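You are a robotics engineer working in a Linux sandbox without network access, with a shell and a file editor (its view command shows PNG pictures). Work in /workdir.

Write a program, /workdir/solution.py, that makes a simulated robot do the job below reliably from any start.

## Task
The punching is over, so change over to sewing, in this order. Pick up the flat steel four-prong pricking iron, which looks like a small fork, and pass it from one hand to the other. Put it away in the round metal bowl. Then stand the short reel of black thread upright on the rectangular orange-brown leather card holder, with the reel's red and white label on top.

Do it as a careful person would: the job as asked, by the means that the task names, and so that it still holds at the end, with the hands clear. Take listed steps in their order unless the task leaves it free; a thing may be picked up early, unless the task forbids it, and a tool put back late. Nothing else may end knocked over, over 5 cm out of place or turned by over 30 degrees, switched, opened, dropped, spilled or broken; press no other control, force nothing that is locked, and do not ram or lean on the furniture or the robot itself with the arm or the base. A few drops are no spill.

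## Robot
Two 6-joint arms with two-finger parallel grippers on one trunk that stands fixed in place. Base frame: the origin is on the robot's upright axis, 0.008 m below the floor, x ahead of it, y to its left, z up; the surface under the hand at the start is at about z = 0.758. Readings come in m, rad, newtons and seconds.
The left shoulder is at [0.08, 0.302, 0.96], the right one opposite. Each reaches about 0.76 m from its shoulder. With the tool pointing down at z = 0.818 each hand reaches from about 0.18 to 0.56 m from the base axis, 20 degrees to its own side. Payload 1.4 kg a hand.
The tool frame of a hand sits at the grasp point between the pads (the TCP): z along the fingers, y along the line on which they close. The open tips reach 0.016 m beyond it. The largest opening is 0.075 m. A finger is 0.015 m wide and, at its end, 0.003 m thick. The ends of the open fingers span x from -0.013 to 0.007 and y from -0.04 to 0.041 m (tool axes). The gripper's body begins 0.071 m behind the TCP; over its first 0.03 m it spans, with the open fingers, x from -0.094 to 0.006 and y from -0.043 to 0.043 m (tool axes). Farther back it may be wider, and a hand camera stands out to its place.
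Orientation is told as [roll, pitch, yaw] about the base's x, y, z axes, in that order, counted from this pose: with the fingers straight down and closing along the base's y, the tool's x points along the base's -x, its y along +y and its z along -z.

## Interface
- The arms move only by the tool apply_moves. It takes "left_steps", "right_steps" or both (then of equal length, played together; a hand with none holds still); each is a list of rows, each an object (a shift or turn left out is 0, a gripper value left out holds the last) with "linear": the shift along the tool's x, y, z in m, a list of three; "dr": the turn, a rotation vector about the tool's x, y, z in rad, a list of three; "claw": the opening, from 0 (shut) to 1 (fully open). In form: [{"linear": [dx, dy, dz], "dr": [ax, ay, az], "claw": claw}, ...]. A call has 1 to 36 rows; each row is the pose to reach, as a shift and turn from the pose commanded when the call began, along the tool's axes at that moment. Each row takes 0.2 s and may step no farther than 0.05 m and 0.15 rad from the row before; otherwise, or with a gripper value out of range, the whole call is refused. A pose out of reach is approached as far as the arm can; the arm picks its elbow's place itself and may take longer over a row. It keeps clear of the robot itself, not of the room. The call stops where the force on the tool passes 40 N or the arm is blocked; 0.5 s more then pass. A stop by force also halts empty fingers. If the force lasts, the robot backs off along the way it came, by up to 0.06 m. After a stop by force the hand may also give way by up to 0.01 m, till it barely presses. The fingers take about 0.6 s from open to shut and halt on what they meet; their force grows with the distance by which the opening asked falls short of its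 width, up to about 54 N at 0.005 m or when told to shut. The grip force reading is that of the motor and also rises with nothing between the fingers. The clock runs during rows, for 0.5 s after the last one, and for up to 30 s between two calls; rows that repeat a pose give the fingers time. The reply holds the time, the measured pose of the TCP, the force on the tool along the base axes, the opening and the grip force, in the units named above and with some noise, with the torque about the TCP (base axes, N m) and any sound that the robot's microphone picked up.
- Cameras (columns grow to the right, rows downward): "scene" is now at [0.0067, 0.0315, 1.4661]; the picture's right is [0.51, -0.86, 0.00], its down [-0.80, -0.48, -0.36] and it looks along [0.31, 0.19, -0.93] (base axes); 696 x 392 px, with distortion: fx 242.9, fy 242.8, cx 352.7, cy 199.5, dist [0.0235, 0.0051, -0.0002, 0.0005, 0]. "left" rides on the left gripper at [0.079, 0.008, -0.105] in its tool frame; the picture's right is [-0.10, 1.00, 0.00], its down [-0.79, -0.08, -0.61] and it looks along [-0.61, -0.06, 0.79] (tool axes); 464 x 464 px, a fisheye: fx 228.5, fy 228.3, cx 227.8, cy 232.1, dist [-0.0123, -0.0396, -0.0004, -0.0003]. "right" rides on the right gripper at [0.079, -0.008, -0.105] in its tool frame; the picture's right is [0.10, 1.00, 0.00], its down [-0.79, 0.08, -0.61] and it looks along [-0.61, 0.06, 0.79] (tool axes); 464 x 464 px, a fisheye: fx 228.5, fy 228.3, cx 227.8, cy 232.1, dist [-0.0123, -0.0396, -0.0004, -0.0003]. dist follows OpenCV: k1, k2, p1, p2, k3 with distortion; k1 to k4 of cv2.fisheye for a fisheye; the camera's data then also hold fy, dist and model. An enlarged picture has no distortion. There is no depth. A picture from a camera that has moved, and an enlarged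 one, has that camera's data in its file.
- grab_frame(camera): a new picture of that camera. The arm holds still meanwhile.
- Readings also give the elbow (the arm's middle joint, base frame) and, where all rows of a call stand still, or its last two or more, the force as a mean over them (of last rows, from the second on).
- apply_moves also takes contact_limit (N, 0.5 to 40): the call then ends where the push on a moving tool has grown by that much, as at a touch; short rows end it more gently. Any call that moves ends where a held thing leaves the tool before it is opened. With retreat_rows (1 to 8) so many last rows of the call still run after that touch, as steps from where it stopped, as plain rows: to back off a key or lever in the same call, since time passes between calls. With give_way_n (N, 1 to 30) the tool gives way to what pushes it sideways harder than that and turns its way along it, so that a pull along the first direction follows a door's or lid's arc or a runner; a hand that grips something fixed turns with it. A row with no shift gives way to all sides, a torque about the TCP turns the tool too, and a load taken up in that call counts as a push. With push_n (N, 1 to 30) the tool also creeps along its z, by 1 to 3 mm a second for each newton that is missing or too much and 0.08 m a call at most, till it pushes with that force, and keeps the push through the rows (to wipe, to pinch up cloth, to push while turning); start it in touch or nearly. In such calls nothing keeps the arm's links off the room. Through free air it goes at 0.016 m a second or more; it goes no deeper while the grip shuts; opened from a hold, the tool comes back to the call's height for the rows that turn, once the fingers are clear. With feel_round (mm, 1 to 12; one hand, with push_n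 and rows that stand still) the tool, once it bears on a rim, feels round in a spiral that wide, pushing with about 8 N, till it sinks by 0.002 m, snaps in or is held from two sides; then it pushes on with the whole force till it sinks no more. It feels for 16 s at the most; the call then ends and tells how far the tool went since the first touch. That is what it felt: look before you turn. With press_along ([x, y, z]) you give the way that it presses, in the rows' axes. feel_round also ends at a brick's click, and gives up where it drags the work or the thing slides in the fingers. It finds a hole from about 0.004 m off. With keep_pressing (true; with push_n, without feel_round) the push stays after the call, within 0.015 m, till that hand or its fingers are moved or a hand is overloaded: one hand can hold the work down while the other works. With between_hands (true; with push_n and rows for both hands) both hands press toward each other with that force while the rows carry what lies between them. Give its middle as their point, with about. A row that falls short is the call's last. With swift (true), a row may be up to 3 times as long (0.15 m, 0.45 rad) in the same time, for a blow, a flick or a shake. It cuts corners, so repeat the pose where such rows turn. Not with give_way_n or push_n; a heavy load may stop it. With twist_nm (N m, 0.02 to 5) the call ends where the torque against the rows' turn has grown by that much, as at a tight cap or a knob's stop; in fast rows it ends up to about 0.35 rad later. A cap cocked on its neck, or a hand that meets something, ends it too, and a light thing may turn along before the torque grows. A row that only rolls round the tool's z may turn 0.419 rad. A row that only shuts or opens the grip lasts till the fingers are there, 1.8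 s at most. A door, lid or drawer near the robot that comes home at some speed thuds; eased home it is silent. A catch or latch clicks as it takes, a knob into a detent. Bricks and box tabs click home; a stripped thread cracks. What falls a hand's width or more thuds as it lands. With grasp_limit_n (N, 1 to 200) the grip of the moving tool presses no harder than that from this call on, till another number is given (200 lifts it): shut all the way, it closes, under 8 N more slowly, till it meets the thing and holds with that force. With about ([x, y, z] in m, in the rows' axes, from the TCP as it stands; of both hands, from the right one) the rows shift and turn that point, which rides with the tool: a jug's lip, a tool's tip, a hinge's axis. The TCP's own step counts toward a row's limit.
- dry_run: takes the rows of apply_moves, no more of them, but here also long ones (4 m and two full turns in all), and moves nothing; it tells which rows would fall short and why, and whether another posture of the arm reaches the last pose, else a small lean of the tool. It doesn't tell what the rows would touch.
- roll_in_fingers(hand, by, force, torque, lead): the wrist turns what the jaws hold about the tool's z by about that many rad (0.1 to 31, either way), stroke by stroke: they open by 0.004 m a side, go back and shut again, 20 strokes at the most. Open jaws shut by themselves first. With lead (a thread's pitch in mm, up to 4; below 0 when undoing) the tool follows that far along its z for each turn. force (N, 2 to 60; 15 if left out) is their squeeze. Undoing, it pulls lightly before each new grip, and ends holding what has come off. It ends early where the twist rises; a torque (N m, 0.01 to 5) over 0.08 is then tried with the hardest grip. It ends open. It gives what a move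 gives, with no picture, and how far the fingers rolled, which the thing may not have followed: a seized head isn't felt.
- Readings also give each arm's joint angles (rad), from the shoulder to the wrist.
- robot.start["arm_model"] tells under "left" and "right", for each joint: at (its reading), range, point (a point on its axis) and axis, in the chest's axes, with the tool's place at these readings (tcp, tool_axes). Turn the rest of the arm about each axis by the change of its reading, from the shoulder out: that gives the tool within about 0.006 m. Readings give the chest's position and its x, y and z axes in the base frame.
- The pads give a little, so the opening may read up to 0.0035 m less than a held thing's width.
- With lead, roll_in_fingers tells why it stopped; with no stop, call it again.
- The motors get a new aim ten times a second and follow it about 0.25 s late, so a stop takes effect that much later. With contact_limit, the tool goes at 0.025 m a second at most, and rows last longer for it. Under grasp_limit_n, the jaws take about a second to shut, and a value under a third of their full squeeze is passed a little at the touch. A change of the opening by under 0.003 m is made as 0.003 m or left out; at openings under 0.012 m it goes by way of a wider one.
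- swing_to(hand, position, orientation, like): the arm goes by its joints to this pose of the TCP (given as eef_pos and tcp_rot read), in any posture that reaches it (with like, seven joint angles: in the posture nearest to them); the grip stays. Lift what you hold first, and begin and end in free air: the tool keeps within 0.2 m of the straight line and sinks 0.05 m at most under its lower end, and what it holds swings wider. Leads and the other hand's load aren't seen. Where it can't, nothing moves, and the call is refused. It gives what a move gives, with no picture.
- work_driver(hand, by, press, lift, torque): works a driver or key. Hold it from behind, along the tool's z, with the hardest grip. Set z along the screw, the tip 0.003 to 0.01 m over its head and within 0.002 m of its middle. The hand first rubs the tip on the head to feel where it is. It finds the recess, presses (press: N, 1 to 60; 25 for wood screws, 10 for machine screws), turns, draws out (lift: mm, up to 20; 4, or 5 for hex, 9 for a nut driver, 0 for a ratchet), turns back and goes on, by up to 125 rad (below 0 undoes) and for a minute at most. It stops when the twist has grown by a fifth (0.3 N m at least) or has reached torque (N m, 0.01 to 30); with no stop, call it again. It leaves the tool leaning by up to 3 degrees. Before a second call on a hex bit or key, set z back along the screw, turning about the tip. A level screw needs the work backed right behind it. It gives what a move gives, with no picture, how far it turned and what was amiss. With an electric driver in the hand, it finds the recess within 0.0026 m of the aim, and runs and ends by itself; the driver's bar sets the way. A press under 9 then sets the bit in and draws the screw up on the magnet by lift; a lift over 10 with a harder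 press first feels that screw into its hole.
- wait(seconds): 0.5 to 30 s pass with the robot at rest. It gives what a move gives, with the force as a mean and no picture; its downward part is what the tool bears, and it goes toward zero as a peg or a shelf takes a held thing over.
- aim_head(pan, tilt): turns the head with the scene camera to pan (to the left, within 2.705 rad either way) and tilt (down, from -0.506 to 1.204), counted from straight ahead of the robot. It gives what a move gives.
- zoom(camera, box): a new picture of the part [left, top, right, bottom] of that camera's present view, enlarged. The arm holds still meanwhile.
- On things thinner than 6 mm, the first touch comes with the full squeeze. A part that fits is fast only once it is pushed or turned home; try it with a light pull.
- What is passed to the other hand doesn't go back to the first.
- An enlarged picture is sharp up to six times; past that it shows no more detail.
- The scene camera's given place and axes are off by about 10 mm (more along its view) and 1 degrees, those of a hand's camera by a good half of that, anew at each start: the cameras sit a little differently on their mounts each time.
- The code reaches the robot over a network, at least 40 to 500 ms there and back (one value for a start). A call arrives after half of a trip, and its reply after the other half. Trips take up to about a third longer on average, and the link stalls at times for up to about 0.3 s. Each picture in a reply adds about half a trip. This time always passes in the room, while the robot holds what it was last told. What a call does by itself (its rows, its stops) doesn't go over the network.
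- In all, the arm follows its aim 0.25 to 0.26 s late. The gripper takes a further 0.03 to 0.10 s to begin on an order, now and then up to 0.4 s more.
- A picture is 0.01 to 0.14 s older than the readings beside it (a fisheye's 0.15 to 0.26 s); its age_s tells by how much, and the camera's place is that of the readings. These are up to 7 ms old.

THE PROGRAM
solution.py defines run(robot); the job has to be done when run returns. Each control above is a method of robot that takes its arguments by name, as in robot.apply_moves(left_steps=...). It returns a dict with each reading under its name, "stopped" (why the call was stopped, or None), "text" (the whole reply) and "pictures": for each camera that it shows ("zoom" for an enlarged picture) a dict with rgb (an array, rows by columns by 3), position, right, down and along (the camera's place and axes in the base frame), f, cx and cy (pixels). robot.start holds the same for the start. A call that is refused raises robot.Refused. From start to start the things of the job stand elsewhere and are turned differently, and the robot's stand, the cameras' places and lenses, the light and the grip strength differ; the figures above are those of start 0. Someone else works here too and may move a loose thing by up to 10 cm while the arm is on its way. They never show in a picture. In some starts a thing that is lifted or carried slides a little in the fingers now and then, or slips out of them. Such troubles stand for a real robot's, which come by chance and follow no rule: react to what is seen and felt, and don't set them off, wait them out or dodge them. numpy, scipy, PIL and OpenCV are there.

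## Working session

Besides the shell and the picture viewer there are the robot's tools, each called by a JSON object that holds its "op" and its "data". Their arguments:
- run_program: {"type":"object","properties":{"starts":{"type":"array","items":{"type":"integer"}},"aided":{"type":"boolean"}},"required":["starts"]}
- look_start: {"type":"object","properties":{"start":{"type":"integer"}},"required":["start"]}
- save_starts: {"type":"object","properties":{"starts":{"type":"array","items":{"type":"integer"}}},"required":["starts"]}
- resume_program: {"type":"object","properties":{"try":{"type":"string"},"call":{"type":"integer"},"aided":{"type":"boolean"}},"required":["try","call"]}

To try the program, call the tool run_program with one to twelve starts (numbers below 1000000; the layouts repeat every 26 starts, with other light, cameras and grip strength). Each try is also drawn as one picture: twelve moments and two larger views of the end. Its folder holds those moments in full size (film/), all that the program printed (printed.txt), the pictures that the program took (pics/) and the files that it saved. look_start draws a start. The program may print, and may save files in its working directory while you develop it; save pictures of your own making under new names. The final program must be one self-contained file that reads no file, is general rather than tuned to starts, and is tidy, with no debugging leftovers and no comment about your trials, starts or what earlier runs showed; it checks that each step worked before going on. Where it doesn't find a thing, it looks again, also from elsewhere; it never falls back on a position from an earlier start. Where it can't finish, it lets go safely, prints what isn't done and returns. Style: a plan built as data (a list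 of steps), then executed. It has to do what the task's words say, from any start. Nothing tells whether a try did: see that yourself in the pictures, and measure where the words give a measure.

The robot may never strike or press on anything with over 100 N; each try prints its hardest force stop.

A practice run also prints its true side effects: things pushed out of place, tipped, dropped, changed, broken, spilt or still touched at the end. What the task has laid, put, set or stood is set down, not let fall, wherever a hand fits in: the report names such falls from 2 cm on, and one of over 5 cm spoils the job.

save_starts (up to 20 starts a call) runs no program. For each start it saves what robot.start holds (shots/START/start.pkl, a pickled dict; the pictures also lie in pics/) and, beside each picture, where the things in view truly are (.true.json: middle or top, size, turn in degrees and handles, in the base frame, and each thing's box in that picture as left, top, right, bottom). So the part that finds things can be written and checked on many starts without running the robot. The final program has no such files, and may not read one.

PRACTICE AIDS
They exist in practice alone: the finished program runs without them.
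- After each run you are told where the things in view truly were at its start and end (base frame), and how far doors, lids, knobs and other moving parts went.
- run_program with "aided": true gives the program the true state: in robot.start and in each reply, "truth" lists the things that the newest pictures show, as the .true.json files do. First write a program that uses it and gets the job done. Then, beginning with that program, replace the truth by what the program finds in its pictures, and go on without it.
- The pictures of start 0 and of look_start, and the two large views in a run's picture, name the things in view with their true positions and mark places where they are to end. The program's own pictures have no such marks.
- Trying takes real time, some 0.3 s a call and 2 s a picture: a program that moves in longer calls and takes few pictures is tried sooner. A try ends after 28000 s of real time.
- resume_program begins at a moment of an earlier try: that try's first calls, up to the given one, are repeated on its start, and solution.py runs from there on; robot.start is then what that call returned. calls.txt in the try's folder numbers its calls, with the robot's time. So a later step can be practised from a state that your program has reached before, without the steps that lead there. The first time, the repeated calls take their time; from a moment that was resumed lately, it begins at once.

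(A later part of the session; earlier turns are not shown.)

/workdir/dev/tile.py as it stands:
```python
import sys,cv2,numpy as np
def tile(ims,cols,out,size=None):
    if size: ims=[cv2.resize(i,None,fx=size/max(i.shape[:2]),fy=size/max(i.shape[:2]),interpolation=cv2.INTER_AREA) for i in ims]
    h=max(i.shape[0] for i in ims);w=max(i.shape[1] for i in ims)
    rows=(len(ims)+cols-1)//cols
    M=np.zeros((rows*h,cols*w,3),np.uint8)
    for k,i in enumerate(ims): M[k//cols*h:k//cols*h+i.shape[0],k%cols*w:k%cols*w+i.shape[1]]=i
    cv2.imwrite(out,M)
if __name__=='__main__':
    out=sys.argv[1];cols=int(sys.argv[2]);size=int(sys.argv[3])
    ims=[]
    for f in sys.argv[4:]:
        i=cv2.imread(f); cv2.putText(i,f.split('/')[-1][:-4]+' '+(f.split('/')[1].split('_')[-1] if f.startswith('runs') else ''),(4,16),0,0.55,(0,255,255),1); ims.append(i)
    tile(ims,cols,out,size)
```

```bash
cd /workdir; cat > src/a_core.py <<'E'
import itertools
from collections import namedtuple

import cv2
import numpy as np
from scipy.optimize import least_squares
from scipy.spatial.transform import Rotation

# ---------------------------------------------------------------- the robot (metres, tool axes)

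HANDS = ("left", "right")
SIDE = {"left": 1.0, "right": -1.0}
UP = np.array([0.0, 0.0, 1.0])
POINTING_DOWN = np.diag([-1.0, 1.0, -1.0])
FULL_OPENING = 0.075
FINGER_FRONT, FINGER_END = 0.0065, 0.016
NOMINAL_TABLE = 0.755

Pose = namedtuple("Pose", "p R")


def unit(v):
    return v / np.linalg.norm(v, axis=-1, keepdims=True)


def wrap(angle):
    return (angle + np.pi) % (2 * np.pi) - np.pi


def heading(yaw):
    return np.array([np.cos(yaw), np.sin(yaw), 0.0])


def turn(axis, angle):
    return Rotation.from_euler(axis, angle).as_matrix()


def attitude(yaw, lean=0.0, roll=0.0):
    """Tool axes for a hand that faces along yaw, with its fingers leaning that way."""
    return turn("xyz", [roll, -lean, yaw]) @ POINTING_DOWN


def placing(local, target, R):
    """The pose with axes R that brings a point of the tool's frame to a target."""
    return Pose(target - R @ local, R)


def raised(pose, height):
    return Pose(pose.p + height * UP, pose.R)


class View:
    """A picture with the camera's model; shift corrects the camera's place, in its own axes."""

    def __init__(self, picture, shift=(0.0, 0.0, 0.0)):
        self.rgb = picture["rgb"]
        self.axes = np.column_stack([picture["right"], picture["down"], picture["along"]])
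        self.origin = np.asarray(picture["position"]) + self.axes @ np.asarray(shift)
        self.focal = np.array([picture["f"], picture.get("fy", picture["f"])])
        self.middle = np.array([picture["cx"], picture["cy"]])
        self.fisheye = picture.get("model") == "fisheye"
        self.dist = np.asarray(picture.get("dist", np.zeros(5)), float)
        self.clear = np.ones(self.rgb.shape[:2], np.uint8)

    def project(self, points):
        local = (np.asarray(points) - self.origin) @ self.axes
        if self.fisheye:
            off = np.maximum(np.linalg.norm(local[..., :2], axis=-1, keepdims=True), 1e-9)
            angle = np.minimum(np.arctan2(off, local[..., 2:]), 1.45)
            flat = local[..., :2] / off * angle * np.polyval([*self.dist[::-1], 1.0], angle ** 2)
        else:
            flat = np.clip(local[..., :2] / np.maximum(local[..., 2:], 1e-4), -4.0, 4.0)
            square = (flat ** 2).sum(axis=-1, keepdims=True)
            flat = flat * (1 + self.dist[0] * square + self.dist[1] * square ** 2)
        return flat * self.focal + self.middle

    def rays(self, pixels):
        flat = ((np.asarray(pixels, float) - self.middle) / self.focal).reshape(-1, 1, 2)
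        undistort = cv2.fisheye.undistortPoints if self.fisheye else cv2.undistortPoints
        flat = undistort(flat, np.eye(3), self.dist).reshape(-1, 2)
        return unit(np.column_stack([flat, np.ones(len(flat))])) @ self.axes.T


class Linkage:
    """Closed-form reach of one arm, with the lengths and limits of the robot's arm model."""

    def __init__(self, start, hand):
        model = start["arm_model"][hand]
        points = np.array(model["point"]) + start["chest position"]
        tool = Pose(np.array(model["tcp"]) + start["chest position"], np.array(model["tool_axes"]).T)
        self.base = np.array([*points[0, :2], points[1, 2]])
        self.offset = np.linalg.norm(points[1] - self.base)
        self.upper = np.linalg.norm(points[3] - points[1])
        self.fore = np.linalg.norm(points[4] - points[3])
        self.neck = (points[5] - points[4]) @ tool.R[:, 2]
        self.wrist = tool.R.T @ (points[4] - tool.p) + self.neck * UP
        self.limits = np.array(model["range"])[[1, 3, 4, 5, 6]]
        self.zero = np.zeros(5)
        bends = np.array(model["at"])[[1, 3, 4]] - self.solve(tool)[0][:3]
        self.zero = np.concatenate([bends, self.limits[3:].mean(axis=1)])

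    def bearing(self, point):
        return np.arctan2(point[1] - self.base[1], point[0] - self.base[0])

    def solve(self, pose):
        """Angles of the joints after the first, and the distance from shoulder to wrist."""
        wrist = pose.p + pose.R @ self.wrist
        x, z = (turn("z", -self.bearing(wrist)) @ pose.R).T[[0, 2]]
        pitch, sway = np.arctan2(z[0], -z[2]), np.arcsin(np.clip(z[1], -1, 1))
        roll = np.arccos(np.clip(-x[0] * np.cos(pitch) - x[2] * np.sin(pitch), -1, 1))
        out = np.linalg.norm((wrist - self.base)[:2]) - self.offset - self.neck * np.sin(pitch)
        high = wrist[2] - self.base[2] + self.neck * np.cos(pitch)
        span, slope = np.hypot(out, high), np.arctan2(high, out)
        excess = self.upper ** 2 - self.fore ** 2
        upper = slope + np.arccos(np.clip((span ** 2 + excess) / (2 * self.upper * span), -1, 1))
        fore = slope - np.arccos(np.clip((span ** 2 - excess) / (2 * self.fore * span), -1, 1))
        return np.array([-upper, upper - fore, fore - pitch, sway, roll]) + self.zero, span

    def slack(self, pose):
        """How far the arm stays from its limits at a pose (rad); below zero it cannot get there."""
        angles, span = self.solve(pose)
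        joints = np.minimum(angles - self.limits[:, 0], self.limits[:, 1] - angles).min()
        return min(joints, 12.0 * (self.upper + self.fore - span))


class Rig:
    """The robot: readings, moves by measured pose, and pictures."""

    def __init__(self, robot):
        self.robot = robot
        self.reading = robot.start
        self.arms = {hand: Linkage(robot.start, hand) for hand in HANDS}
        self.camera_shift = {name: np.zeros(3) for name in (*HANDS, "scene")}

    def pose(self, hand):
        return Pose(np.array(self.reading[hand + "_eef_pos"]),
                    turn("xyz", self.reading[hand + "_tcp_rot"]) @ POINTING_DOWN)

    def opening(self, hand):
        return self.reading[hand + "_width"]

    def play(self, rows, **options):
        self.reading = self.robot.apply_moves(**{hand + "_steps": r for hand, r in rows.items()}, **options)

    def way(self, hand, start, goal, shares):
        """Poses on the straight way between two; the hand turns through facing away from its arm."""
        ends = []
        for pose in (start, goal):
            angles = Rotation.from_matrix(pose.R @ POINTING_DOWN).as_euler("xyz")
            ahead = self.arms[hand].bearing(pose.p)
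            ends.append(np.array([*pose.p, angles[0], angles[1], ahead + wrap(angles[2] - ahead)]))
        between = ends[0] + np.outer(shares, ends[1] - ends[0])
        return [Pose(row[:3], turn("xyz", row[3:]) @ POINTING_DOWN) for row in between]

    def move(self, goals, pace=1.0):
        """One smooth move of one or both hands."""
        count = 1
        for hand, goal in goals.items():
            probe = self.way(hand, self.pose(hand), goal, np.linspace(0, 1, 11))
            swing = 10 * max(Rotation.from_matrix(a.R.T @ b.R).magnitude() for a, b in zip(probe, probe[1:]))
            length = np.linalg.norm(goal.p - probe[0].p)
            count = max(count, int(np.ceil(max(length / 0.024, swing / 0.085) / pace)))
        shares = (1 - np.cos(np.pi * np.arange(count + 1) / count)) / 2
        ways = {hand: self.way(hand, self.pose(hand), goal, shares) for hand, goal in goals.items()}
        for first in range(0, count, 30):
            self.play({hand: [{"linear": (way[first].R.T @ (pose.p - way[first].p)).tolist(),
                               "dr": Rotation.from_matrix(way[first].R.T @ pose.R).as_rotvec().tolist()}
                              for pose in way[first + 1:first + 31]] for hand, way in ways.items()})

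    def reach(self, goals, within=0.003, pace=1.0, tries=5):
        """Move, then make up what the soft joints left undone."""
        for _ in range(tries):
            self.move(goals, pace)
            goals = {hand: goal for hand, goal in goals.items()
                     if np.linalg.norm(goal.p - self.pose(hand).p) > within}
            if not goals:
                break

    def grip(self, hand, opening, **options):
        self.play({hand: [{"claw": min(opening / FULL_OPENING, 1.0)}] * 3}, **options)
        return self.opening(hand)

    def lower_to_touch(self, hand, goal, beyond):
        """Sink in small steps over the goal until the hand no longer follows. Tells whether it touched."""
        stalled = 0
        while stalled < 2:
            now = self.pose(hand)
            if now.p[2] < goal.p[2] - beyond:
                return False
            aim = now.p + (0.0 if stalled else 0.7) * (goal.p - now.p)
            self.move({hand: Pose(np.array([*aim[:2], now.p[2] - 0.003]), now.R)})
            stalled = stalled + 1 if now.p[2] - self.pose(hand).p[2] < 0.001 else 0
        return True

    def picture(self, camera):
        return View(self.robot.grab_frame(camera=camera)["pictures"][camera], self.camera_shift[camera])

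    def enlarged(self, camera, box):
        reply = self.robot.zoom(camera=camera, box=[int(round(edge)) for edge in box])
        return View(reply["pictures"]["zoom"], self.camera_shift[camera])
E
cat > dev/spy.py <<'E'


# ======== practice-only logging wrapper
import pickle as _pk, traceback as _tb
class _Spy:
    def __init__(s,r):
        s._r=r; s.start=r.start; s.Refused=r.Refused; s.log=[('start',{},r.start)]
    def __getattr__(s,n):
        f=getattr(s._r,n)
        def g(**k):
            o=f(**k); s.log.append((n,k,o))
            if o.get('stopped'): print('   [%d] STOPPED'%(len(s.log)-1),o['stopped'])
            ex=[l for l in o['text'].split('\n') if not l.startswith(('left_','right_','time','chest','head','left joints','right joints','taken','stopped')) and 'of its own' not in l]
            if ex: print('   [%d]'%(len(s.log)-1),ex)
            return o
        return g
_run=run
def run(robot):
    global SPY
    SPY=_Spy(robot)
    np.set_printoptions(precision=4,suppress=True,linewidth=200)
    try: _run(SPY)
    except Exception: print(_tb.format_exc())
    finally: _pk.dump(SPY.log,open('log.pkl','wb'))
E
cat > dev/e3.py <<'E'

def run(robot):
    g=Rig(robot); T={}
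    def upd(o):
        t=o['truth']; t=t['things'] if isinstance(t,dict) else t
        for x in t:
            if 'centre' in x: T[x['name'].split()[-1]]=x
    def look(*cams):
        for c in cams: upd(robot.grab_frame(camera=c))
    def rep(tag,h,name):
        p=g.pose(h); x=T[name]
        print(len(robot.log)-1,tag,h,'tcp',p.p,'w',g.opening(h),g.reading[h+'_finger_force'],'F',g.reading[h+'_force'],name,x['centre'],x['yaw'],x['tilt'],'local',p.R.T@(x['centre']-p.p))
    upd(robot.start)
    park={h:Pose(np.array([0.27,0.42*SIDE[h],0.98]),attitude(0)) for h in HANDS}
    g.move({h:Pose(np.array([0.42,0.33*SIDE[h],1.0]),attitude(0,1.15)) for h in HANDS})
    for h in HANDS: g.enlarged(h,[130,140,330,300])
    g.move(park); g.reading=robot.aim_head(pan=0.0,tilt=1.05); look('scene'); g.enlarged('scene',[190,110,510,290])
    table=T['iron']['foot_top_z'][0]
    c=np.array(T['iron']['centre']); A=g.arms['right']; b=A.bearing(c)
    yaw=b+wrap(2*(np.radians(T['iron']['yaw'])-b))/2
    tip=np.array([0.0015,0,0.0137])
    for lean in np.radians([0,5,10,15,20]):
        P=placing(tip,c+0.026*heading(yaw),attitude(yaw,lean))
        if A.slack(raised(P,0.05))>0.1: break
    print('yaw',yaw,'lean',lean)
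    g.reach({'right':raised(P,0.08)},0.008); look('right'); rep('hover','right','iron')
    g.grip('right',0.04)
    g.reach({'right':raised(P,0.02)},0.003); look('right'); rep('low','right','iron')
    print(g.lower_to_touch('right',P,0.02)); look('right'); rep('touch','right','iron')
    g.grip('right',0); look('right'); rep('shut','right','iron')
    g.reach({'right':raised(P,0.07)},0.008,pace=0.5); look('right'); rep('lifted','right','iron')
    F=attitude(0,0,np.radians(40)); H=np.array([0.37,0.0,table+0.09])
    G=placing(tip,H-0.04*F[:,0],F@turn('y',lean))
    Tk=placing(np.array([-0.001,0,0.003]),H,F@turn('x',np.pi/2)@turn('y',np.radians(25)))
    print('slack',A.slack(G),g.arms['left'].slack(Tk),Tk.R[:,2],G.R[:,2])
    back=lambda d:Pose(Tk.p+d*F[:,1],Tk.R)
    g.grip('left',0.036)
    g.reach({'right':G,'left':back(0.08)},0.004); look('right','left'); g.enlarged('scene',[290,170,410,240]); rep('offer','right','iron'); rep('offer','left','iron')
    g.reach({'left':back(0.035)},0.002); look('left','right'); rep('near','left','iron')
    g.reach({'left':back(0.0)},0.002,pace=0.4); look('left','right'); g.enlarged('scene',[290,170,410,240]); rep('in','left','iron')
    g.grip('left',0); look('left','right'); rep('shut','left','iron'); rep('shut','right','iron')
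    g.grip('right',0.025); look('right'); rep('open','left','iron')
    g.move({'right':Pose(G.p-0.05*G.R[:,2]-0.01*F[:,0],G.R)},0.5); look('right','left'); rep('away','left','iron')
    g.move({'right':park['right']})
    B=np.array(T['bowl']['centre']); B[2]=table+0.041; L=g.arms['left']; yaw=L.bearing(B)
    P=placing(np.array([-0.013,0,0.009]),B-0.004*heading(yaw),attitude(yaw,np.radians(12)))
    print('slack',L.slack(P))
    g.reach({'left':raised(P,0.045)},0.003); look('left'); rep('over bowl','left','iron')
    g.reach({'left':raised(P,-0.003)},0.002,pace=0.3); look('left'); rep('in bowl','left','iron')
    g.grip('left',0.025); look('left'); rep('released','left','iron')
    g.reach({'left':raised(P,0.07)},0.01); g.grip('left',0.075); look('left'); rep('up','left','iron')
    r=np.array(T['reel']['centre']); r[2]=table+0.03; k=np.array(T['holder']['centre']); k[2]=table+0.033
    h=min(HANDS,key=lambda h:np.linalg.norm(k-g.arms[h].base)); A=g.arms[h]
    if h=='right': g.move({'left':park['left']})
    seat=np.array([-0.003,0,-0.002])
    for lean in np.radians(np.arange(10,46,3)):
        Q=placing(seat,k,attitude(A.bearing(k),lean))
        if A.slack(raised(Q,0.04))>0.1: break
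    P=placing(seat,r,attitude(A.bearing(r),lean)); print(h,'lean',np.degrees(lean),A.slack(P),A.slack(Q))
    g.grip(h,0.075)
    g.reach({h:raised(P,0.08)},0.008); look(h); rep('hover',h,'reel')
    g.reach({h:raised(P,0.035)},0.003); look(h); g.enlarged(h,[170,120,290,240]); rep('low',h,'reel')
    g.reach({h:P},0.002,pace=0.4); look(h); rep('at',h,'reel')
    g.grip(h,0,grasp_limit_n=25); look(h); rep('shut',h,'reel')
    g.reach({h:raised(P,0.06)},0.008,pace=0.5); look(h); g.enlarged(h,[170,150,290,270]); rep('lifted',h,'reel')
    g.reach({h:raised(Q,0.06)},0.008,pace=0.7); look(h); rep('over',h,'reel')
    g.reach({h:raised(Q,0.018)},0.003,pace=0.5); look(h,'scene'); rep('low',h,'reel')
    print(g.lower_to_touch(h,Q,0.02)); look(h); rep('touch',h,'reel')
    g.grip(h,0.06); look(h); rep('open',h,'reel')
    g.reach({h:raised(Q,0.07)},0.01); look(h)
    g.move(park); look('scene'); g.enlarged('scene',[190,110,510,290])
E
cat src/a_core.py dev/e3.py dev/spy.py > solution.py; python3 - <<'E'
import pickle,numpy as np
from solution import *
st=pickle.load(open('shots/0/start.pkl','rb'))
A=Linkage(st,'right'); print(vars(A))
L=pickle.load(open('runs/003_start0/log.pkl','rb'))
for i in (5,33,55):
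  o=L[i][2]
  for h in HANDS: print(Linkage(st,h).solve(Pose(np.array(o[h+'_eef_pos']),turn('xyz',o[h+'_tcp_rot'])@POINTING_DOWN))[0].round(3),o[h+'_joint angles'])
print(attitude(0,.3)-attitude(0)@turn('y',.3)); F=attitude(0,0,np.radians(40)); print(F, F@turn('x',np.pi/2)@turn('y',np.radians(25)))
E
```

```text
{'base': array([ 0.0601, -0.2999,  0.9599]), 'offset': np.float64(0.020017242567346796), 'upper': np.float64(0.26399106045470544), 'fore': np.float64(0.2522272586379196), 'neck': np.float64(0.07400362000000006), 'wrist': array([-4.4161560e-02, -1.5268000e-04, -1.6633107e-01]), 'limits': array([[-1.53589,  2.05949],
       [ 0.03491,  3.05433],
       [-1.53589,  1.53589],
       [ 0.03491,  3.10669],
       [-2.05949,  2.05949]]), 'zero': array([1.570866  , 0.24038705, 1.33043097, 1.5708    , 0.        ])}
[-0.026  1.778  1.389  1.57   0.47 ] [-0.469, -0.024, 0.0, 1.775, 1.389, 1.571, -0.471]
[0.518 1.473 1.147 1.574 0.79 ] [0.773, 0.517, 0.0, 1.475, 1.147, 1.567, -0.789]
[-0.026  1.777  1.389  1.57   0.47 ] [-0.468, -0.024, 0.0, 1.775, 1.389, 1.571, -0.471]
[-0.03   2.252  0.27   1.067  0.575] [0.752, -0.03, 0.0, 2.251, 0.269, 2.075, 0.574]
[0.098 1.937 0.811 0.82  1.158] [0.298, 0.099, 0.0, 1.937, 0.81, 0.82, -1.157]
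[0.585 1.456 1.079 1.571 0.613] [0.613, 0.586, 0.0, 1.456, 1.08, 1.571, 0.614]
[[ 0.          0.          0.59104041]
 [ 0.          0.          0.        ]
 [-0.59104041  0.          0.        ]]
[[-1.          0.          0.        ]
 [ 0.          0.76604444  0.64278761]
 [ 0.          0.64278761 -0.76604444]] [[-0.90630779  0.         -0.42261826]
 [ 0.32374437  0.64278761 -0.69427204]
 [ 0.27165378 -0.76604444 -0.58256342]]
```

```bash
cd /workdir; sed -i "s/F@turn('y',lean)/F@turn('y',-lean)/; s/turn('y',np.radians(25))/turn('y',-np.radians(25))/" dev/e3.py; cat src/a_core.py dev/e3.py dev/spy.py > solution.py
```

```text
(no output)
```

{"op": "run_program", "data": {"starts": [1], "aided": true}}

```text
start 1: the program ran to its end; ended at 119 s after 98 calls; force stops 0; side effects: none; picture: runs/005_start1/film.png
truly, at the start (base frame, m): four-prong pricking iron middle [0.319, -0.18, 0.749], turned 154.0 degrees; metal bowl top [0.443, 0.134, 0.748], turned -4.0 degrees; thread reel middle [0.357, -0.011, 0.761], turned -175.0 degrees; leather card holder middle [0.591, -0.065, 0.748], turned -100.0 degrees; metal bowl middle [0.443, 0.134, 0.767], turned -4.0 degrees
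truly, at the end (base frame, m): four-prong pricking iron middle [0.319, -0.18, 0.749], turned 154.0 degrees; metal bowl top [0.443, 0.134, 0.748], turned -4.0 degrees; thread reel middle [0.6, -0.067, 0.764], turned 163.0 degrees; leather card holder middle [0.591, -0.065, 0.748], turned -100.0 degrees; metal bowl middle [0.443, 0.134, 0.767], turned -4.0 degrees; double-sided tape roll middle [0.605, 0.486, 0.755], turned -83.0 degrees
3 shut left tcp [0.368  0.001  0.8372] w 0.0 45.6 F [1.1, 0.6, 0.8] iron [0.319, -0.18, 0.749] 154.0 0 local [ 0.1273 -0.0484  0.1562]
43 shut right tcp [ 0.4129 -0.0077  0.846 ] w 0.0 45.6 F [-3.4, -1.0, 1.4] iron [0.319, -0.18, 0.749] 154.0 0 local [ 0.0946 -0.1941 -0.0362]
45 open left tcp [0.368  0.001  0.8372] w 0.0 45.1 F [0.6, 0.2, 0.9] iron [0.319, -0.18, 0.749] 154.0 0 local [ 0.1273 -0.0484  0.1562]
48 away left tcp [0.368  0.0009 0.8372] w 0.0 45.8 F [1.3, -0.2, 1.2] iron [0.319, -0.18, 0.749] 154.0 0 local [ 0.1273 -0.0483  0.1561]
slack 0.976794365401666
52 over bowl left tcp [0.4245 0.1419 0.8381] w 0.0 45.6 F [-4.6, 1.9, -0.6] iron [0.319, -0.18, 0.749] 154.0 0 local [-0.0129 -0.3375  0.093 ]
55 in bowl left tcp [0.4269 0.1421 0.7893] w 0.0 45.0 F [-1.5, 0.0, 3.1] iron [0.319, -0.18, 0.749] 154.0 0 local [-0.0221 -0.3384  0.0449]
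57 released left tcp [0.4267 0.1419 0.7893] w 0.025 0.1 F [-0.2, -0.2, 2.3] iron [0.319, -0.18, 0.749] 154.0 0 local [-0.0222 -0.3381  0.0449]
61 up left tcp [0.4283 0.1413 0.8631] w 0.0749 0.0 F [2.8, -1.4, -1.1] iron [0.319, -0.18, 0.749] 154.0 0 local [-0.0033 -0.3382  0.1174]
right lean 25.0 1.078891766300338 0.20229929911851086
65 hover right tcp [ 0.3549 -0.0185  0.8541] w 0.0749 0.1 F [-2.8, -2.5, 0.8] reel [0.357, -0.011, 0.761] -175.0 0 local [0.0324 0.0051 0.0875]
69 low right tcp [ 0.3558 -0.0119  0.8073] w 0.0749 0.1 F [-0.1, 0.7, 0.6] reel [0.357, -0.011, 0.761] -175.0 0 local [ 0.0183 -0.0002  0.0426]
72 at right tcp [ 0.355  -0.0122  0.7712] w 0.0749 0.0 F [-0.6, -1.2, 0.4] reel [0.357, -0.011, 0.761] -175.0 0 local [ 0.0022 -0.0006  0.0102]
74 shut right tcp [ 0.3538 -0.0128  0.7696] w 0.0316 23.0 F [-0.8, -2.0, 1.5] reel [0.362, -0.016, 0.762] -176.0 0 local [-0.0001 -0.0081  0.0084]
78 lifted right tcp [ 0.3557 -0.0128  0.8345] w 0.0316 23.3 F [2.5, 2.0, -2.1] reel [0.364, -0.016, 0.825] -177.0 0 local [ 0.0006 -0.0081  0.0102]
81 over right tcp [ 0.591  -0.0647  0.8423] w 0.0316 23.6 F [-2.7, -0.5, 1.6] reel [0.599, -0.065, 0.835] 163.0 1 local [-0.0033 -0.0035  0.0097]
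85 low right tcp [ 0.5895 -0.0654  0.7913] w 0.0316 23.1 F [-1.2, 1.2, 0.7] reel [0.597, -0.066, 0.783] 163.0 0 local [-0.0025 -0.0036  0.0103]
True
91 touch right tcp [ 0.5913 -0.0653  0.7803] w 0.0316 22.8 F [0.4, 0.3, 3.0] reel [0.599, -0.066, 0.773] 163.0 1 local [-0.003  -0.0037  0.0095]
93 open right tcp [ 0.5903 -0.0666  0.7752] w 0.0597 0.0 F [1.3, 0.7, 0.9] reel [0.6, -0.067, 0.764] 163.0 0 local [-0.0032 -0.0043  0.0138]
```

```bash
cd /workdir; head -9 runs/005_start1/printed.txt; cat > dev/show.py <<'E'
# usage: show.py run_dir cols size idx idx ...   (pictures by log index) ; or  show.py run_dir list a b
import pickle,cv2,numpy as np,sys
sys.path.insert(0,'/workdir/dev')
from tile import tile
L=pickle.load(open(sys.argv[1]+'/log.pkl','rb'))
if sys.argv[2]=='list':
    for i in range(int(sys.argv[3]),min(len(L),int(sys.argv[4]))):
        n,k,o=L[i]
        if n=='apply_moves':
            for h in('left','right'):
                if h+'_steps' in k:
                    r=k[h+'_steps'][-1]
                    print(i,o['time'],h[0],len(k[h+'_steps']),np.round(np.array(r.get('linear',0))*1e3,1),round(r.get('claw',-1),2),o[h+'_eef_pos'],o[h+'_tcp_rot'],o[h+'_force'],o[h+'_width'],o['stopped'] or '')
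        else: print(i,n,k)
else:
    ims=[]
    for i in map(int,sys.argv[4:]):
        p=list(L[i][2]['pictures'].values())[0]; im=p['rgb'][:,:,::-1].copy(); cv2.putText(im,f"{i} {L[i][1].get('camera')}",(4,16),0,0.55,(0,255,255),1); ims.append(im)
    tile(ims,int(sys.argv[2]),'/workdir/dev/v.png',int(sys.argv[3]))
E
python3 dev/show.py runs/005_start1 list 8 26;  python3 dev/show.py runs/005_start1 list 82 93
```

```text
yaw -0.4537856055185256 lean 0.0
9 hover right tcp [ 0.3426 -0.1982  0.8437] w 0.0749 0.0 F [1.0, -0.2, 0.7] iron [0.319, -0.18, 0.749] 154.0 0 local [0.0286 0.0065 0.0948]
16 low right tcp [ 0.3429 -0.1924  0.7825] w 0.0402 0.0 F [1.7, 0.8, -1.6] iron [0.319, -0.18, 0.749] 154.0 0 local [0.0268 0.0007 0.0336]
True
19 touch right tcp [ 0.3465 -0.1916  0.7814] w 0.0402 0.0 F [-0.5, -0.2, 1.2] iron [0.319, -0.18, 0.749] 154.0 0 local [ 0.0301 -0.0019  0.0321]
21 shut right tcp [ 0.3462 -0.1908  0.7816] w 0.0 45.2 F [-2.1, 0.0, 2.9] iron [0.319, -0.18, 0.749] 154.0 0 local [ 0.0295 -0.0024  0.0323]
23 lifted right tcp [ 0.3421 -0.1918  0.8258] w 0.0 45.4 F [-0.3, -0.8, -1.4] iron [0.319, -0.18, 0.749] 154.0 0 local [0.0254 0.001  0.077 ]
slack 0.9143146461058209 0.6781172171339467 [ 0.4226 -0.6943 -0.5826] [ 0.      0.6428 -0.766 ]
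29 offer right tcp [ 0.4129 -0.0077  0.8461] w 0.0 45.0 F [-0.1, -0.5, -0.6] iron [0.319, -0.18, 0.749] 154.0 0 local [ 0.0948 -0.1939 -0.0366]
8 13.4 r 12 [-73.5 225.8 137.7] -1 [0.3426, -0.1982, 0.8437] [-0.005, 0.006, -0.452] [1.0, -0.2, 0.7] 0.0749 
9 grab_frame {'camera': 'right'}
10 15.4 r 3 0.0 0.53 [0.3433, -0.1974, 0.8434] [-0.005, 0.0, -0.452] [-0.7, -1.4, 0.0] 0.0402 
11 16.8 r 3 [ 2.   5.3 60.7] -1 [0.3491, -0.1893, 0.7848] [0.004, -0.007, -0.452] [-0.6, -0.3, 2.3] 0.0402 
12 17.8 r 1 [ 3.7 -4.8  2.1] -1 [0.3413, -0.1913, 0.7793] [-0.003, 0.004, -0.456] [-0.9, -0.2, 3.2] 0.0402 
13 18.8 r 1 [-2.5  0.4 -3.4] -1 [0.3408, -0.1924, 0.7798] [-0.007, 0.005, -0.457] [-1.1, -0.1, -0.6] 0.0402 
14 19.7 r 1 [-2.5  1.6 -2.9] -1 [0.3404, -0.1931, 0.7804] [-0.007, 0.009, -0.449] [-1.8, -0.2, -1.5] 0.0402 
15 20.7 r 1 [-2.5  2.4 -2.3] -1 [0.3429, -0.1924, 0.7825] [0.0, 0.002, -0.452] [1.7, 0.8, -1.6] 0.0402 
16 grab_frame {'camera': 'right'}
17 22.1 r 1 [-0.4  0.5  3. ] -1 [0.3444, -0.1916, 0.7819] [0.004, -0.003, -0.452] [0.4, 0.5, -0.3] 0.0402 
18 23.1 r 1 [ 0. -0.  3.] -1 [0.3465, -0.1916, 0.7814] [0.009, -0.009, -0.452] [-0.5, -0.2, 1.2] 0.0402 
19 grab_frame {'camera': 'right'}
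20 25.2 r 3 0.0 0.0 [0.3462, -0.1908, 0.7816] [0.009, -0.009, -0.45] [-2.1, 0.0, 2.9] 0.0 
21 grab_frame {'camera': 'right'}
22 27.4 r 5 [  1.2  -1.8 -51.1] -1 [0.3421, -0.1918, 0.8258] [-0.007, 0.007, -0.454] [-0.3, -0.8, -1.4] 0.0 
23 grab_frame {'camera': 'right'}
24 29.4 l 3 0.0 0.48 [0.2683, 0.4174, 0.9761] [-0.004, 0.002, 0.0] [-2.3, -1.2, -1.7] 0.0359 
25 33.4 l 16 [ -99.7 -354.    88.4] -1 [0.3688, 0.0664, 0.8905] [-0.915, -0.283, 0.34] [-3.3, 1.0, 1.8] 0.0359 
25 33.4 r 16 [ 18.2 194.8 -21.9] -1 [0.4149, -0.014, 0.8545] [0.695, -0.012, -0.016] [-3.7, -2.2, 0.3] 0.0 
82 102.6 r 5 [22.9 -0.2 42.7] -1 [0.5867, -0.0667, 0.792] [0.0, -0.426, 0.415] [0.9, 1.1, 1.3] 0.0316 
83 103.6 r 1 [-3.3 -0.2 -0.6] -1 [0.5895, -0.0654, 0.7913] [0.0, -0.431, 0.416] [-1.2, 1.2, 0.7] 0.0316 
84 grab_frame {'camera': 'right'}
85 grab_frame {'camera': 'scene'}
86 105.4 r 1 [ 1.5 -0.2  2.6] -1 [0.5897, -0.0654, 0.79] [0.0, -0.431, 0.416] [-3.3, -0.5, 0.4] 0.0316 
87 106.4 r 1 [ 1.6 -0.1  2.6] -1 [0.5886, -0.0665, 0.7835] [0.0, -0.426, 0.415] [3.1, 1.8, 1.1] 0.0316 
88 107.4 r 1 [0.6 0.3 3. ] -1 [0.5884, -0.0665, 0.7805] [0.0, -0.426, 0.415] [1.2, 2.2, -0.1] 0.0316 
89 108.4 r 1 [0.5 0.2 3.1] -1 [0.5903, -0.0658, 0.7801] [0.0, -0.431, 0.415] [-10.5, -4.3, 1.1] 0.0316 
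90 109.4 r 1 [1.3 0.  2.7] -1 [0.5913, -0.0653, 0.7803] [0.0, -0.436, 0.415] [0.4, 0.3, 3.0] 0.0316 
91 grab_frame {'camera': 'right'}
92 111.4 r 3 0.0 0.8 [0.5903, -0.0666, 0.7752] [0.0, -0.433, 0.414] [1.3, 0.7, 0.9] 0.0597 
```

```bash
cd /workdir; cat > dev/e4.py <<'E'

def run(robot):
    g=Rig(robot); h='right'
    g.move({'left':Pose(np.array([0.27,0.42,0.98]),attitude(0))})
    def rep(tag):
        p=g.pose(h); print(tag,g.reading['time'],(p.p*1e3).round(1),g.reading[h+'_tcp_rot'],g.reading[h+'_force'])
    g.grip(h,0.03)
    for xy,lean in (((0.33,-0.38),0),((0.60,-0.38),0.42)):
        P=Pose(np.array([*xy,0.79]),attitude(0,lean))
        g.reach({h:raised(P,0.05)},0.01); rep('hover')
        g.move({h:P},0.25); rep('low')
        for i in range(4):
            try:
                g.play({h:[{}]*6},push_n=1.5,press_along=(g.pose(h).R.T@-UP).tolist()); rep('push')
            except robot.Refused as e: print(e)
        for i in range(5):
            p=g.pose(h); g.move({h:raised(p,0.005)},0.1); rep('up5')
        g.reach({h:raised(P,0.05)},0.01); rep('hover')
        g.move({h:raised(P,0.01)},0.25); rep('low')
        for i in range(7):
            p=g.pose(h); g.move({h:raised(p,-0.008)},0.1); rep('down8')
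        g.reach({h:raised(P,0.05)},0.01); rep('hover')
E
cat src/a_core.py dev/e4.py dev/spy.py > solution.py; echo "print('\n'*2000)" >/dev/null
```

```text
(no output)
```

{"op": "run_program", "data": {"starts": [1], "aided": true}}

```text
start 1: the program ran to its end; ended at 82 s after 47 calls; force stops 0; side effects: none; picture: runs/006_start1/film.png
truly, at the start (base frame, m): four-prong pricking iron middle [0.319, -0.18, 0.749], turned 154.0 degrees; metal bowl top [0.443, 0.134, 0.748], turned -4.0 degrees; thread reel middle [0.357, -0.011, 0.761], turned -175.0 degrees; leather card holder middle [0.591, -0.065, 0.748], turned -100.0 degrees; metal bowl middle [0.443, 0.134, 0.767], turned -4.0 degrees
truly, at the end (base frame, m): four-prong pricking iron middle [0.319, -0.18, 0.749], turned 154.0 degrees; metal bowl top [0.443, 0.134, 0.748], turned -4.0 degrees; thread reel middle [0.357, -0.011, 0.761], turned -175.0 degrees; leather card holder middle [0.591, -0.065, 0.748], turned -100.0 degrees; mallet middle [0.723, -0.157, 0.753], turned -170.0 degrees; tape backing scrap middle [0.718, -0.062, 0.747], its own corners [[0.702, -0.062, 0.747], [0.705, -0.07, 0.747], [0.732, -0.062, 0.747], [0.73, -0.055, 0.747]], 100% lying open; long leather sliver middle [0.906, -0.187, 0.748], its own corners [[0.874, -0.214, 0.747], [0.878, -0.22, 0.747], [0.914, -0.189, 0.748], [0.933, -0.154, 0.748]], 100% lying open; pencil middle [0.753, -0.044, 0.75], turned -169.0 degrees; fur pompom middle [0.971, -0.406, 0.77], turned -83.0 degrees; metal bowl middle [0.443, 0.134, 0.767], turned -4.0 degrees; tapered leather offcut middle [0.966, -0.241, 0.747], its own corners [[0.941, -0.238, 0.747], [0.946, -0.252, 0.747], [0.991,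 -0.25, 0.747], [0.988, -0.223, 0.747]], 100% lying open; long leather tab middle [0.909, -0.125, 0.748], its own corners [[0.911, -0.059, 0.749], [0.858, -0.168, 0.747], [0.903, -0.191, 0.747], [0.955, -0.085, 0.749]], 100% lying open; double-sided tape roll middle [0.605, 0.486, 0.755], turned -83.0 degrees; flared leather offcut middle [0.973, -0.181, 0.748], its own corners [[0.921, -0.181, 0.748], [0.932, -0.217, 0.747], [1.023, -0.177, 0.747], [1.02, -0.161, 0.749]], 100% lying open; wide leather band middle [1.003, -0.251, 0.748], its own corners [[0.96, -0.253, 0.749], [0.967, -0.28, 0.747], [1.043, -0.25, 0.748], [1.04, -0.22, 0.749]], 100% lying open; smudged leather panel middle [0.894, -0.075, 0.747], its own corners [[0.85, -0.038, 0.747], [0.879, -0.135, 0.747], [0.934, -0.11, 0.747], [0.913, -0.015, 0.747]], 100% lying open
328.9 -379.6  772.2] [0.005, 0.009, 0.001] [0.1, 0.0, -4.2]
up5 24.6 [ 327.9 -380.7  777.2] [0.005, 0.009, -0.002] [-0.1, -0.4, -2.6]
up5 26.0 [ 327.5 -380.5  781. ] [0.005, 0.009, -0.002] [0.7, 0.6, -2.9]
hover 27.4 [ 329.5 -381.4  839. ] [0.002, -0.001, 0.005] [0.8, -0.2, -1.7]
low 29.6 [ 335.8 -381.1  809.4] [-0.003, -0.022, 0.002] [0.7, -0.1, 2.1]
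down8 31.1 [ 335.4 -380.9  800.8] [-0.003, -0.021, 0.0] [-1.4, -1.8, 3.1]
down8 32.8 [ 336.2 -381.1  793.9] [-0.004, -0.023, 0.0] [-0.9, -0.8, 1.7]
down8 34.3 [ 336.4 -380.9  785.1] [-0.003, -0.021, 0.0] [0.4, -1.3, 1.4]
down8 35.9 [ 336.5 -380.2  777.3] [-0.003, -0.021, 0.0] [-0.1, -1.4, 1.8]
down8 37.5 [ 336.1 -380.7  769.8] [-0.004, -0.023, -0.001] [0.1, -0.5, 2.6]
down8 39.1 [ 335.2 -380.2  762. ] [-0.004, -0.021, 0.0] [-0.9, -0.1, 1.8]
down8 40.6 [ 335.4 -380.5  761. ] [-0.005, -0.021, 0.0] [-3.4, 1.4, 8.3]
hover 43.2 [ 329.8 -379.8  837.6] [0.002, 0.003, 0.0] [1.6, 0.0, -2.4]
hover 47.3 [ 599.3 -378.8  840.6] [0.0, -0.417, 0.0] [-7.8, 0.0, -0.6]
low 49.9 [ 603.9 -380.6  794.3] [-0.002, -0.422, -0.002] [1.1, -0.2, 1.8]
push 51.9 [ 603.6 -379.7  777.2] [-0.002, -0.42, 0.0] [-5.2, 1.1, 2.6]
push 53.9 [ 604.2 -381.3  765.4] [-0.002, -0.422, -0.002] [-0.8, -0.3, 4.3]
push 55.8 [ 604.3 -380.4  765.3] [-0.002, -0.422, -0.002] [1.2, -0.6, 5.7]
push 57.9 [ 604.2 -380.9  765.3] [-0.002, -0.422, -0.002] [1.1, -0.4, 5.0]
up5 59.3 [ 604.2 -381.4  765.9] [-0.002, -0.424, -0.002] [6.9, -0.7, 1.8]
up5 60.7 [ 604.3 -380.7  766. ] [-0.002, -0.422, -0.002] [-3.2, 1.2, 3.1]
up5 62.1 [ 604.3 -380.8  766.4] [-0.002, -0.422, -0.002] [1.5, -1.3, 0.5]
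up5 63.5 [ 604.4 -380.   766.8] [-0.002, -0.422, -0.002] [1.3, 0.3, -1.0]
up5 64.9 [ 603.2 -380.2  767.2] [-0.001, -0.419, -0.002] [5.0, -0.3, -2.4]
hover 66.6 [ 594.3 -378.4  835.2] [0.007, -0.394, -0.001] [-8.1, 1.1, -1.6]
low 68.6 [ 606.5 -380.8  821. ] [-0.002, -0.45, 0.003] [0.4, 0.1, 0.3]
down8 70.2 [ 605.9 -380.3  812.2] [-0.002, -0.45, 0.003] [-7.3, 1.3, 1.0]
down8 71.8 [ 606.8 -380.2  803.2] [-0.002, -0.448, 0.005] [-3.2, -0.3, 2.5]
down8 73.3 [ 606.8 -380.9  796.7] [-0.002, -0.45, 0.004] [1.0, -0.5, 1.9]
down8 74.9 [ 606.2 -380.9  786.3] [-0.002, -0.448, 0.003] [-1.7, 0.1, 0.7]
down8 76.5 [ 606.7 -379.8  780.5] [-0.002, -0.45, 0.005] [-3.5, 0.6, 2.6]
down8 78.0 [ 606.2 -381.3  771.8] [-0.002, -0.448, 0.004] [-0.6, -0.3, 2.3]
down8 79.6 [ 607.4 -381.5  765.9] [-0.002, -0.45, 0.004] [-2.6, 0.7, 2.2]
hover 82.1 [ 599.8 -380.6  840.4] [0.004, -0.416, 0.0] [11.0, -0.8, -0.4]
```

```bash
cd /workdir; head -10 runs/006_start1/printed.txt; python3 dev/show.py runs/005_start1 4 440 9 16 27 28 36 37 38 52 55 69 78 81
```

```text
hover 8.7 [ 328.1 -378.6  842.5] [-0.007, 0.007, -0.002] [-3.0, 1.5, 1.1]
low 11.3 [ 333.5 -382.1  790.2] [-0.002, -0.014, -0.002] [-0.1, 0.3, 1.7]
push 13.2 [ 333.6 -382.2  784.2] [0.0, -0.012, -0.001] [-0.3, 0.4, 1.6]
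push 15.2 [ 333.8 -382.2  777.9] [-0.002, -0.014, -0.002] [-0.6, 0.6, 2.1]
push 17.1 [ 334.3 -382.4  771.4] [-0.002, -0.016, -0.002] [0.5, 0.9, 1.4]
push 19.1 [ 334.9 -382.4  764.7] [-0.002, -0.016, -0.002] [-0.1, 0.4, 2.3]
up5 20.5 [ 332.  -381.7  764.7] [0.002, -0.007, -0.002] [0.9, 0.7, -0.8]
up5 21.9 [ 328.7 -380.8  767. ] [0.003, 0.007, 0.0] [1.0, 1.5, -2.6]
up5 23.2 [ 328.9 -379.6  772.2] [0.005, 0.009, 0.001] [0.1, 0.0, -4.2]
up5 24.6 [ 327.9 -380.7  777.2] [0.005, 0.009, -0.002] [-0.1, -0.4, -2.6]Traceback (most recent call last):
  File "/workdir/dev/show.py", line 18, in <module>
    p=list(L[i][2]['pictures'].values())[0]; im=p['rgb'][:,:,::-1].copy(); cv2.putText(im,f"{i} {L[i][1].get('camera')}",(4,16),0,0.55,(0,255,255),1); ims.append(im)
      ~~~~~~~~~~~~~~~~~~~~~~~~~~~~~~~~~~^^^
IndexError: list index out of range
```

View /workdir/dev/v.png

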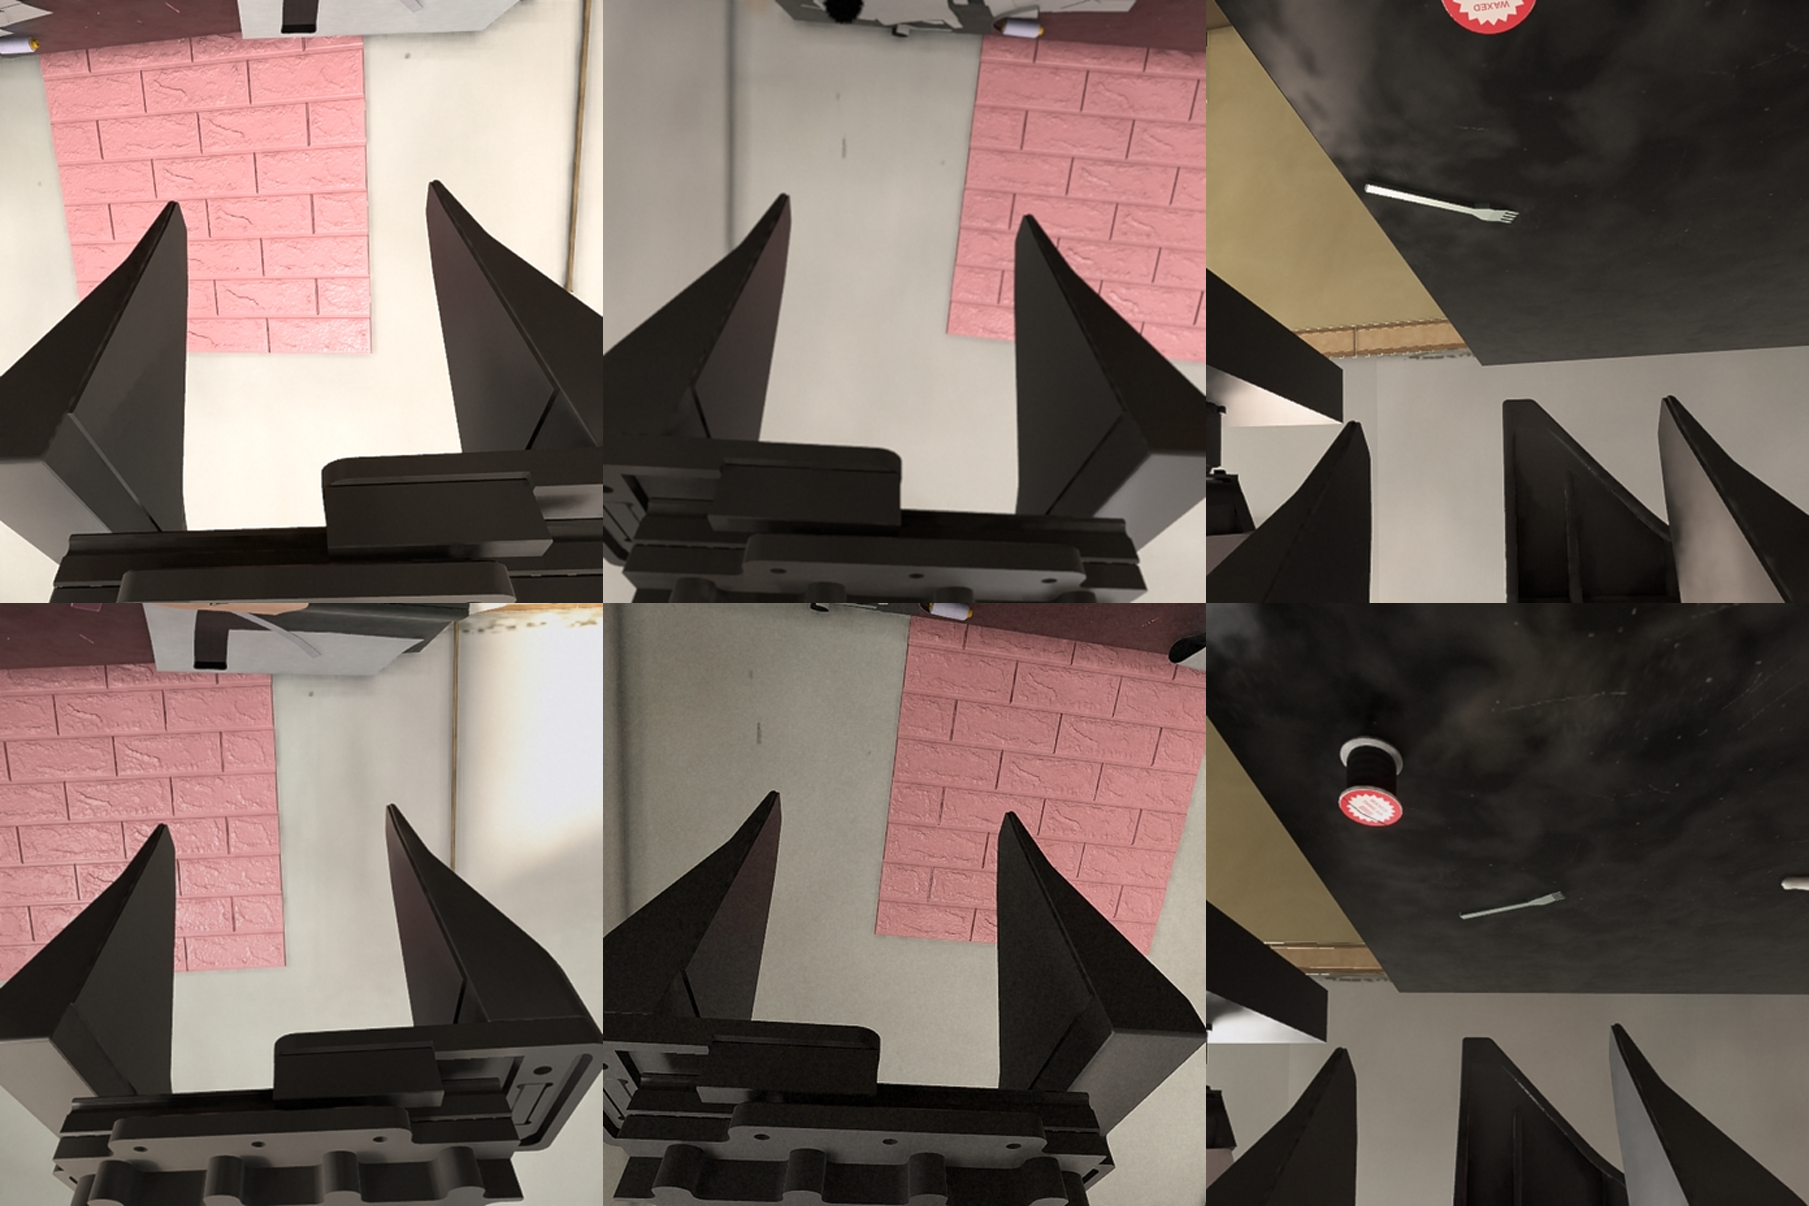

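```bash
cd /workdir; python3 - <<'E'
s=open('src/a_core.py').read()
a=s.index('    def lower_to_touch'); b=s.index('    def picture')
s=s[:a]+'''    def approach(self, hand, goal, along=-UP, within=0.002):
        """Close in from one side only: friction in the joints spoils any small move back."""
        for _ in range(8):
            missing = goal.p - self.pose(hand).p
            ahead = missing @ along
            if ahead < within and np.linalg.norm(missing - ahead * along) < within:
                break
            short = 0.25 * ahead if ahead > 6 * within else min(ahead, 0.0)
            self.move({hand: Pose(goal.p - short * along, goal.R)}, pace=0.7)

    def lower_to_touch(self, hand, lowest):
        """Sink with a light push until the hand rests on something. Tells whether it does."""
        resting = 0
        while resting < 2:
            before = self.pose(hand)
            if before.p[2] < lowest:
                return False
            self.play({hand: [{}] * 6}, push_n=2.0, press_along=(before.R.T @ -UP).tolist())
            resting = resting + 1 if before.p[2] - self.pose(hand).p[2] < 0.001 else 0
        return True

'''+s[b:]
s=s.replace('''            count = max(count, int(np.ceil(max(length / 0.024, swing / 0.085) / pace)))
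''','''            size = max(length, 0.28 * swing)
            count = max(count, int(np.ceil(max(size / 0.024, np.sqrt(size / 0.0015)) / pace)))
''')
open('src/a_core.py','w').write(s)
s=open('dev/e3.py').read()
s=s.replace("g.reach({'right':raised(P,0.02)},0.003)","g.approach('right',raised(P,0.015))").replace("lower_to_touch('right',P,0.02)","lower_to_touch('right',P.p[2]-0.02)").replace("lower_to_touch(h,Q,0.02)","lower_to_touch(h,Q.p[2]-0.02)")
s=s.replace("g.reach({'left':back(0.035)},0.002)","g.approach('left',back(0.035),-F[:,1])").replace("g.reach({'left':back(0.0)},0.002,pace=0.4)","g.approach('left',back(0.0),-F[:,1])")
s=s.replace("g.reach({'left':raised(P,-0.003)},0.002,pace=0.3)","g.approach('left',raised(P,-0.003))").replace("g.reach({h:raised(P,0.035)},0.003)","g.approach(h,raised(P,0.035))").replace("g.reach({h:P},0.002,pace=0.4)","g.approach(h,P)").replace("g.reach({h:raised(Q,0.018)},0.003,pace=0.5)","g.approach(h,raised(Q,0.012))")
open('dev/e3.py','w').write(s)
E
cat src/a_core.py dev/e3.py dev/spy.py > solution.py
```

```text
(no output)
```

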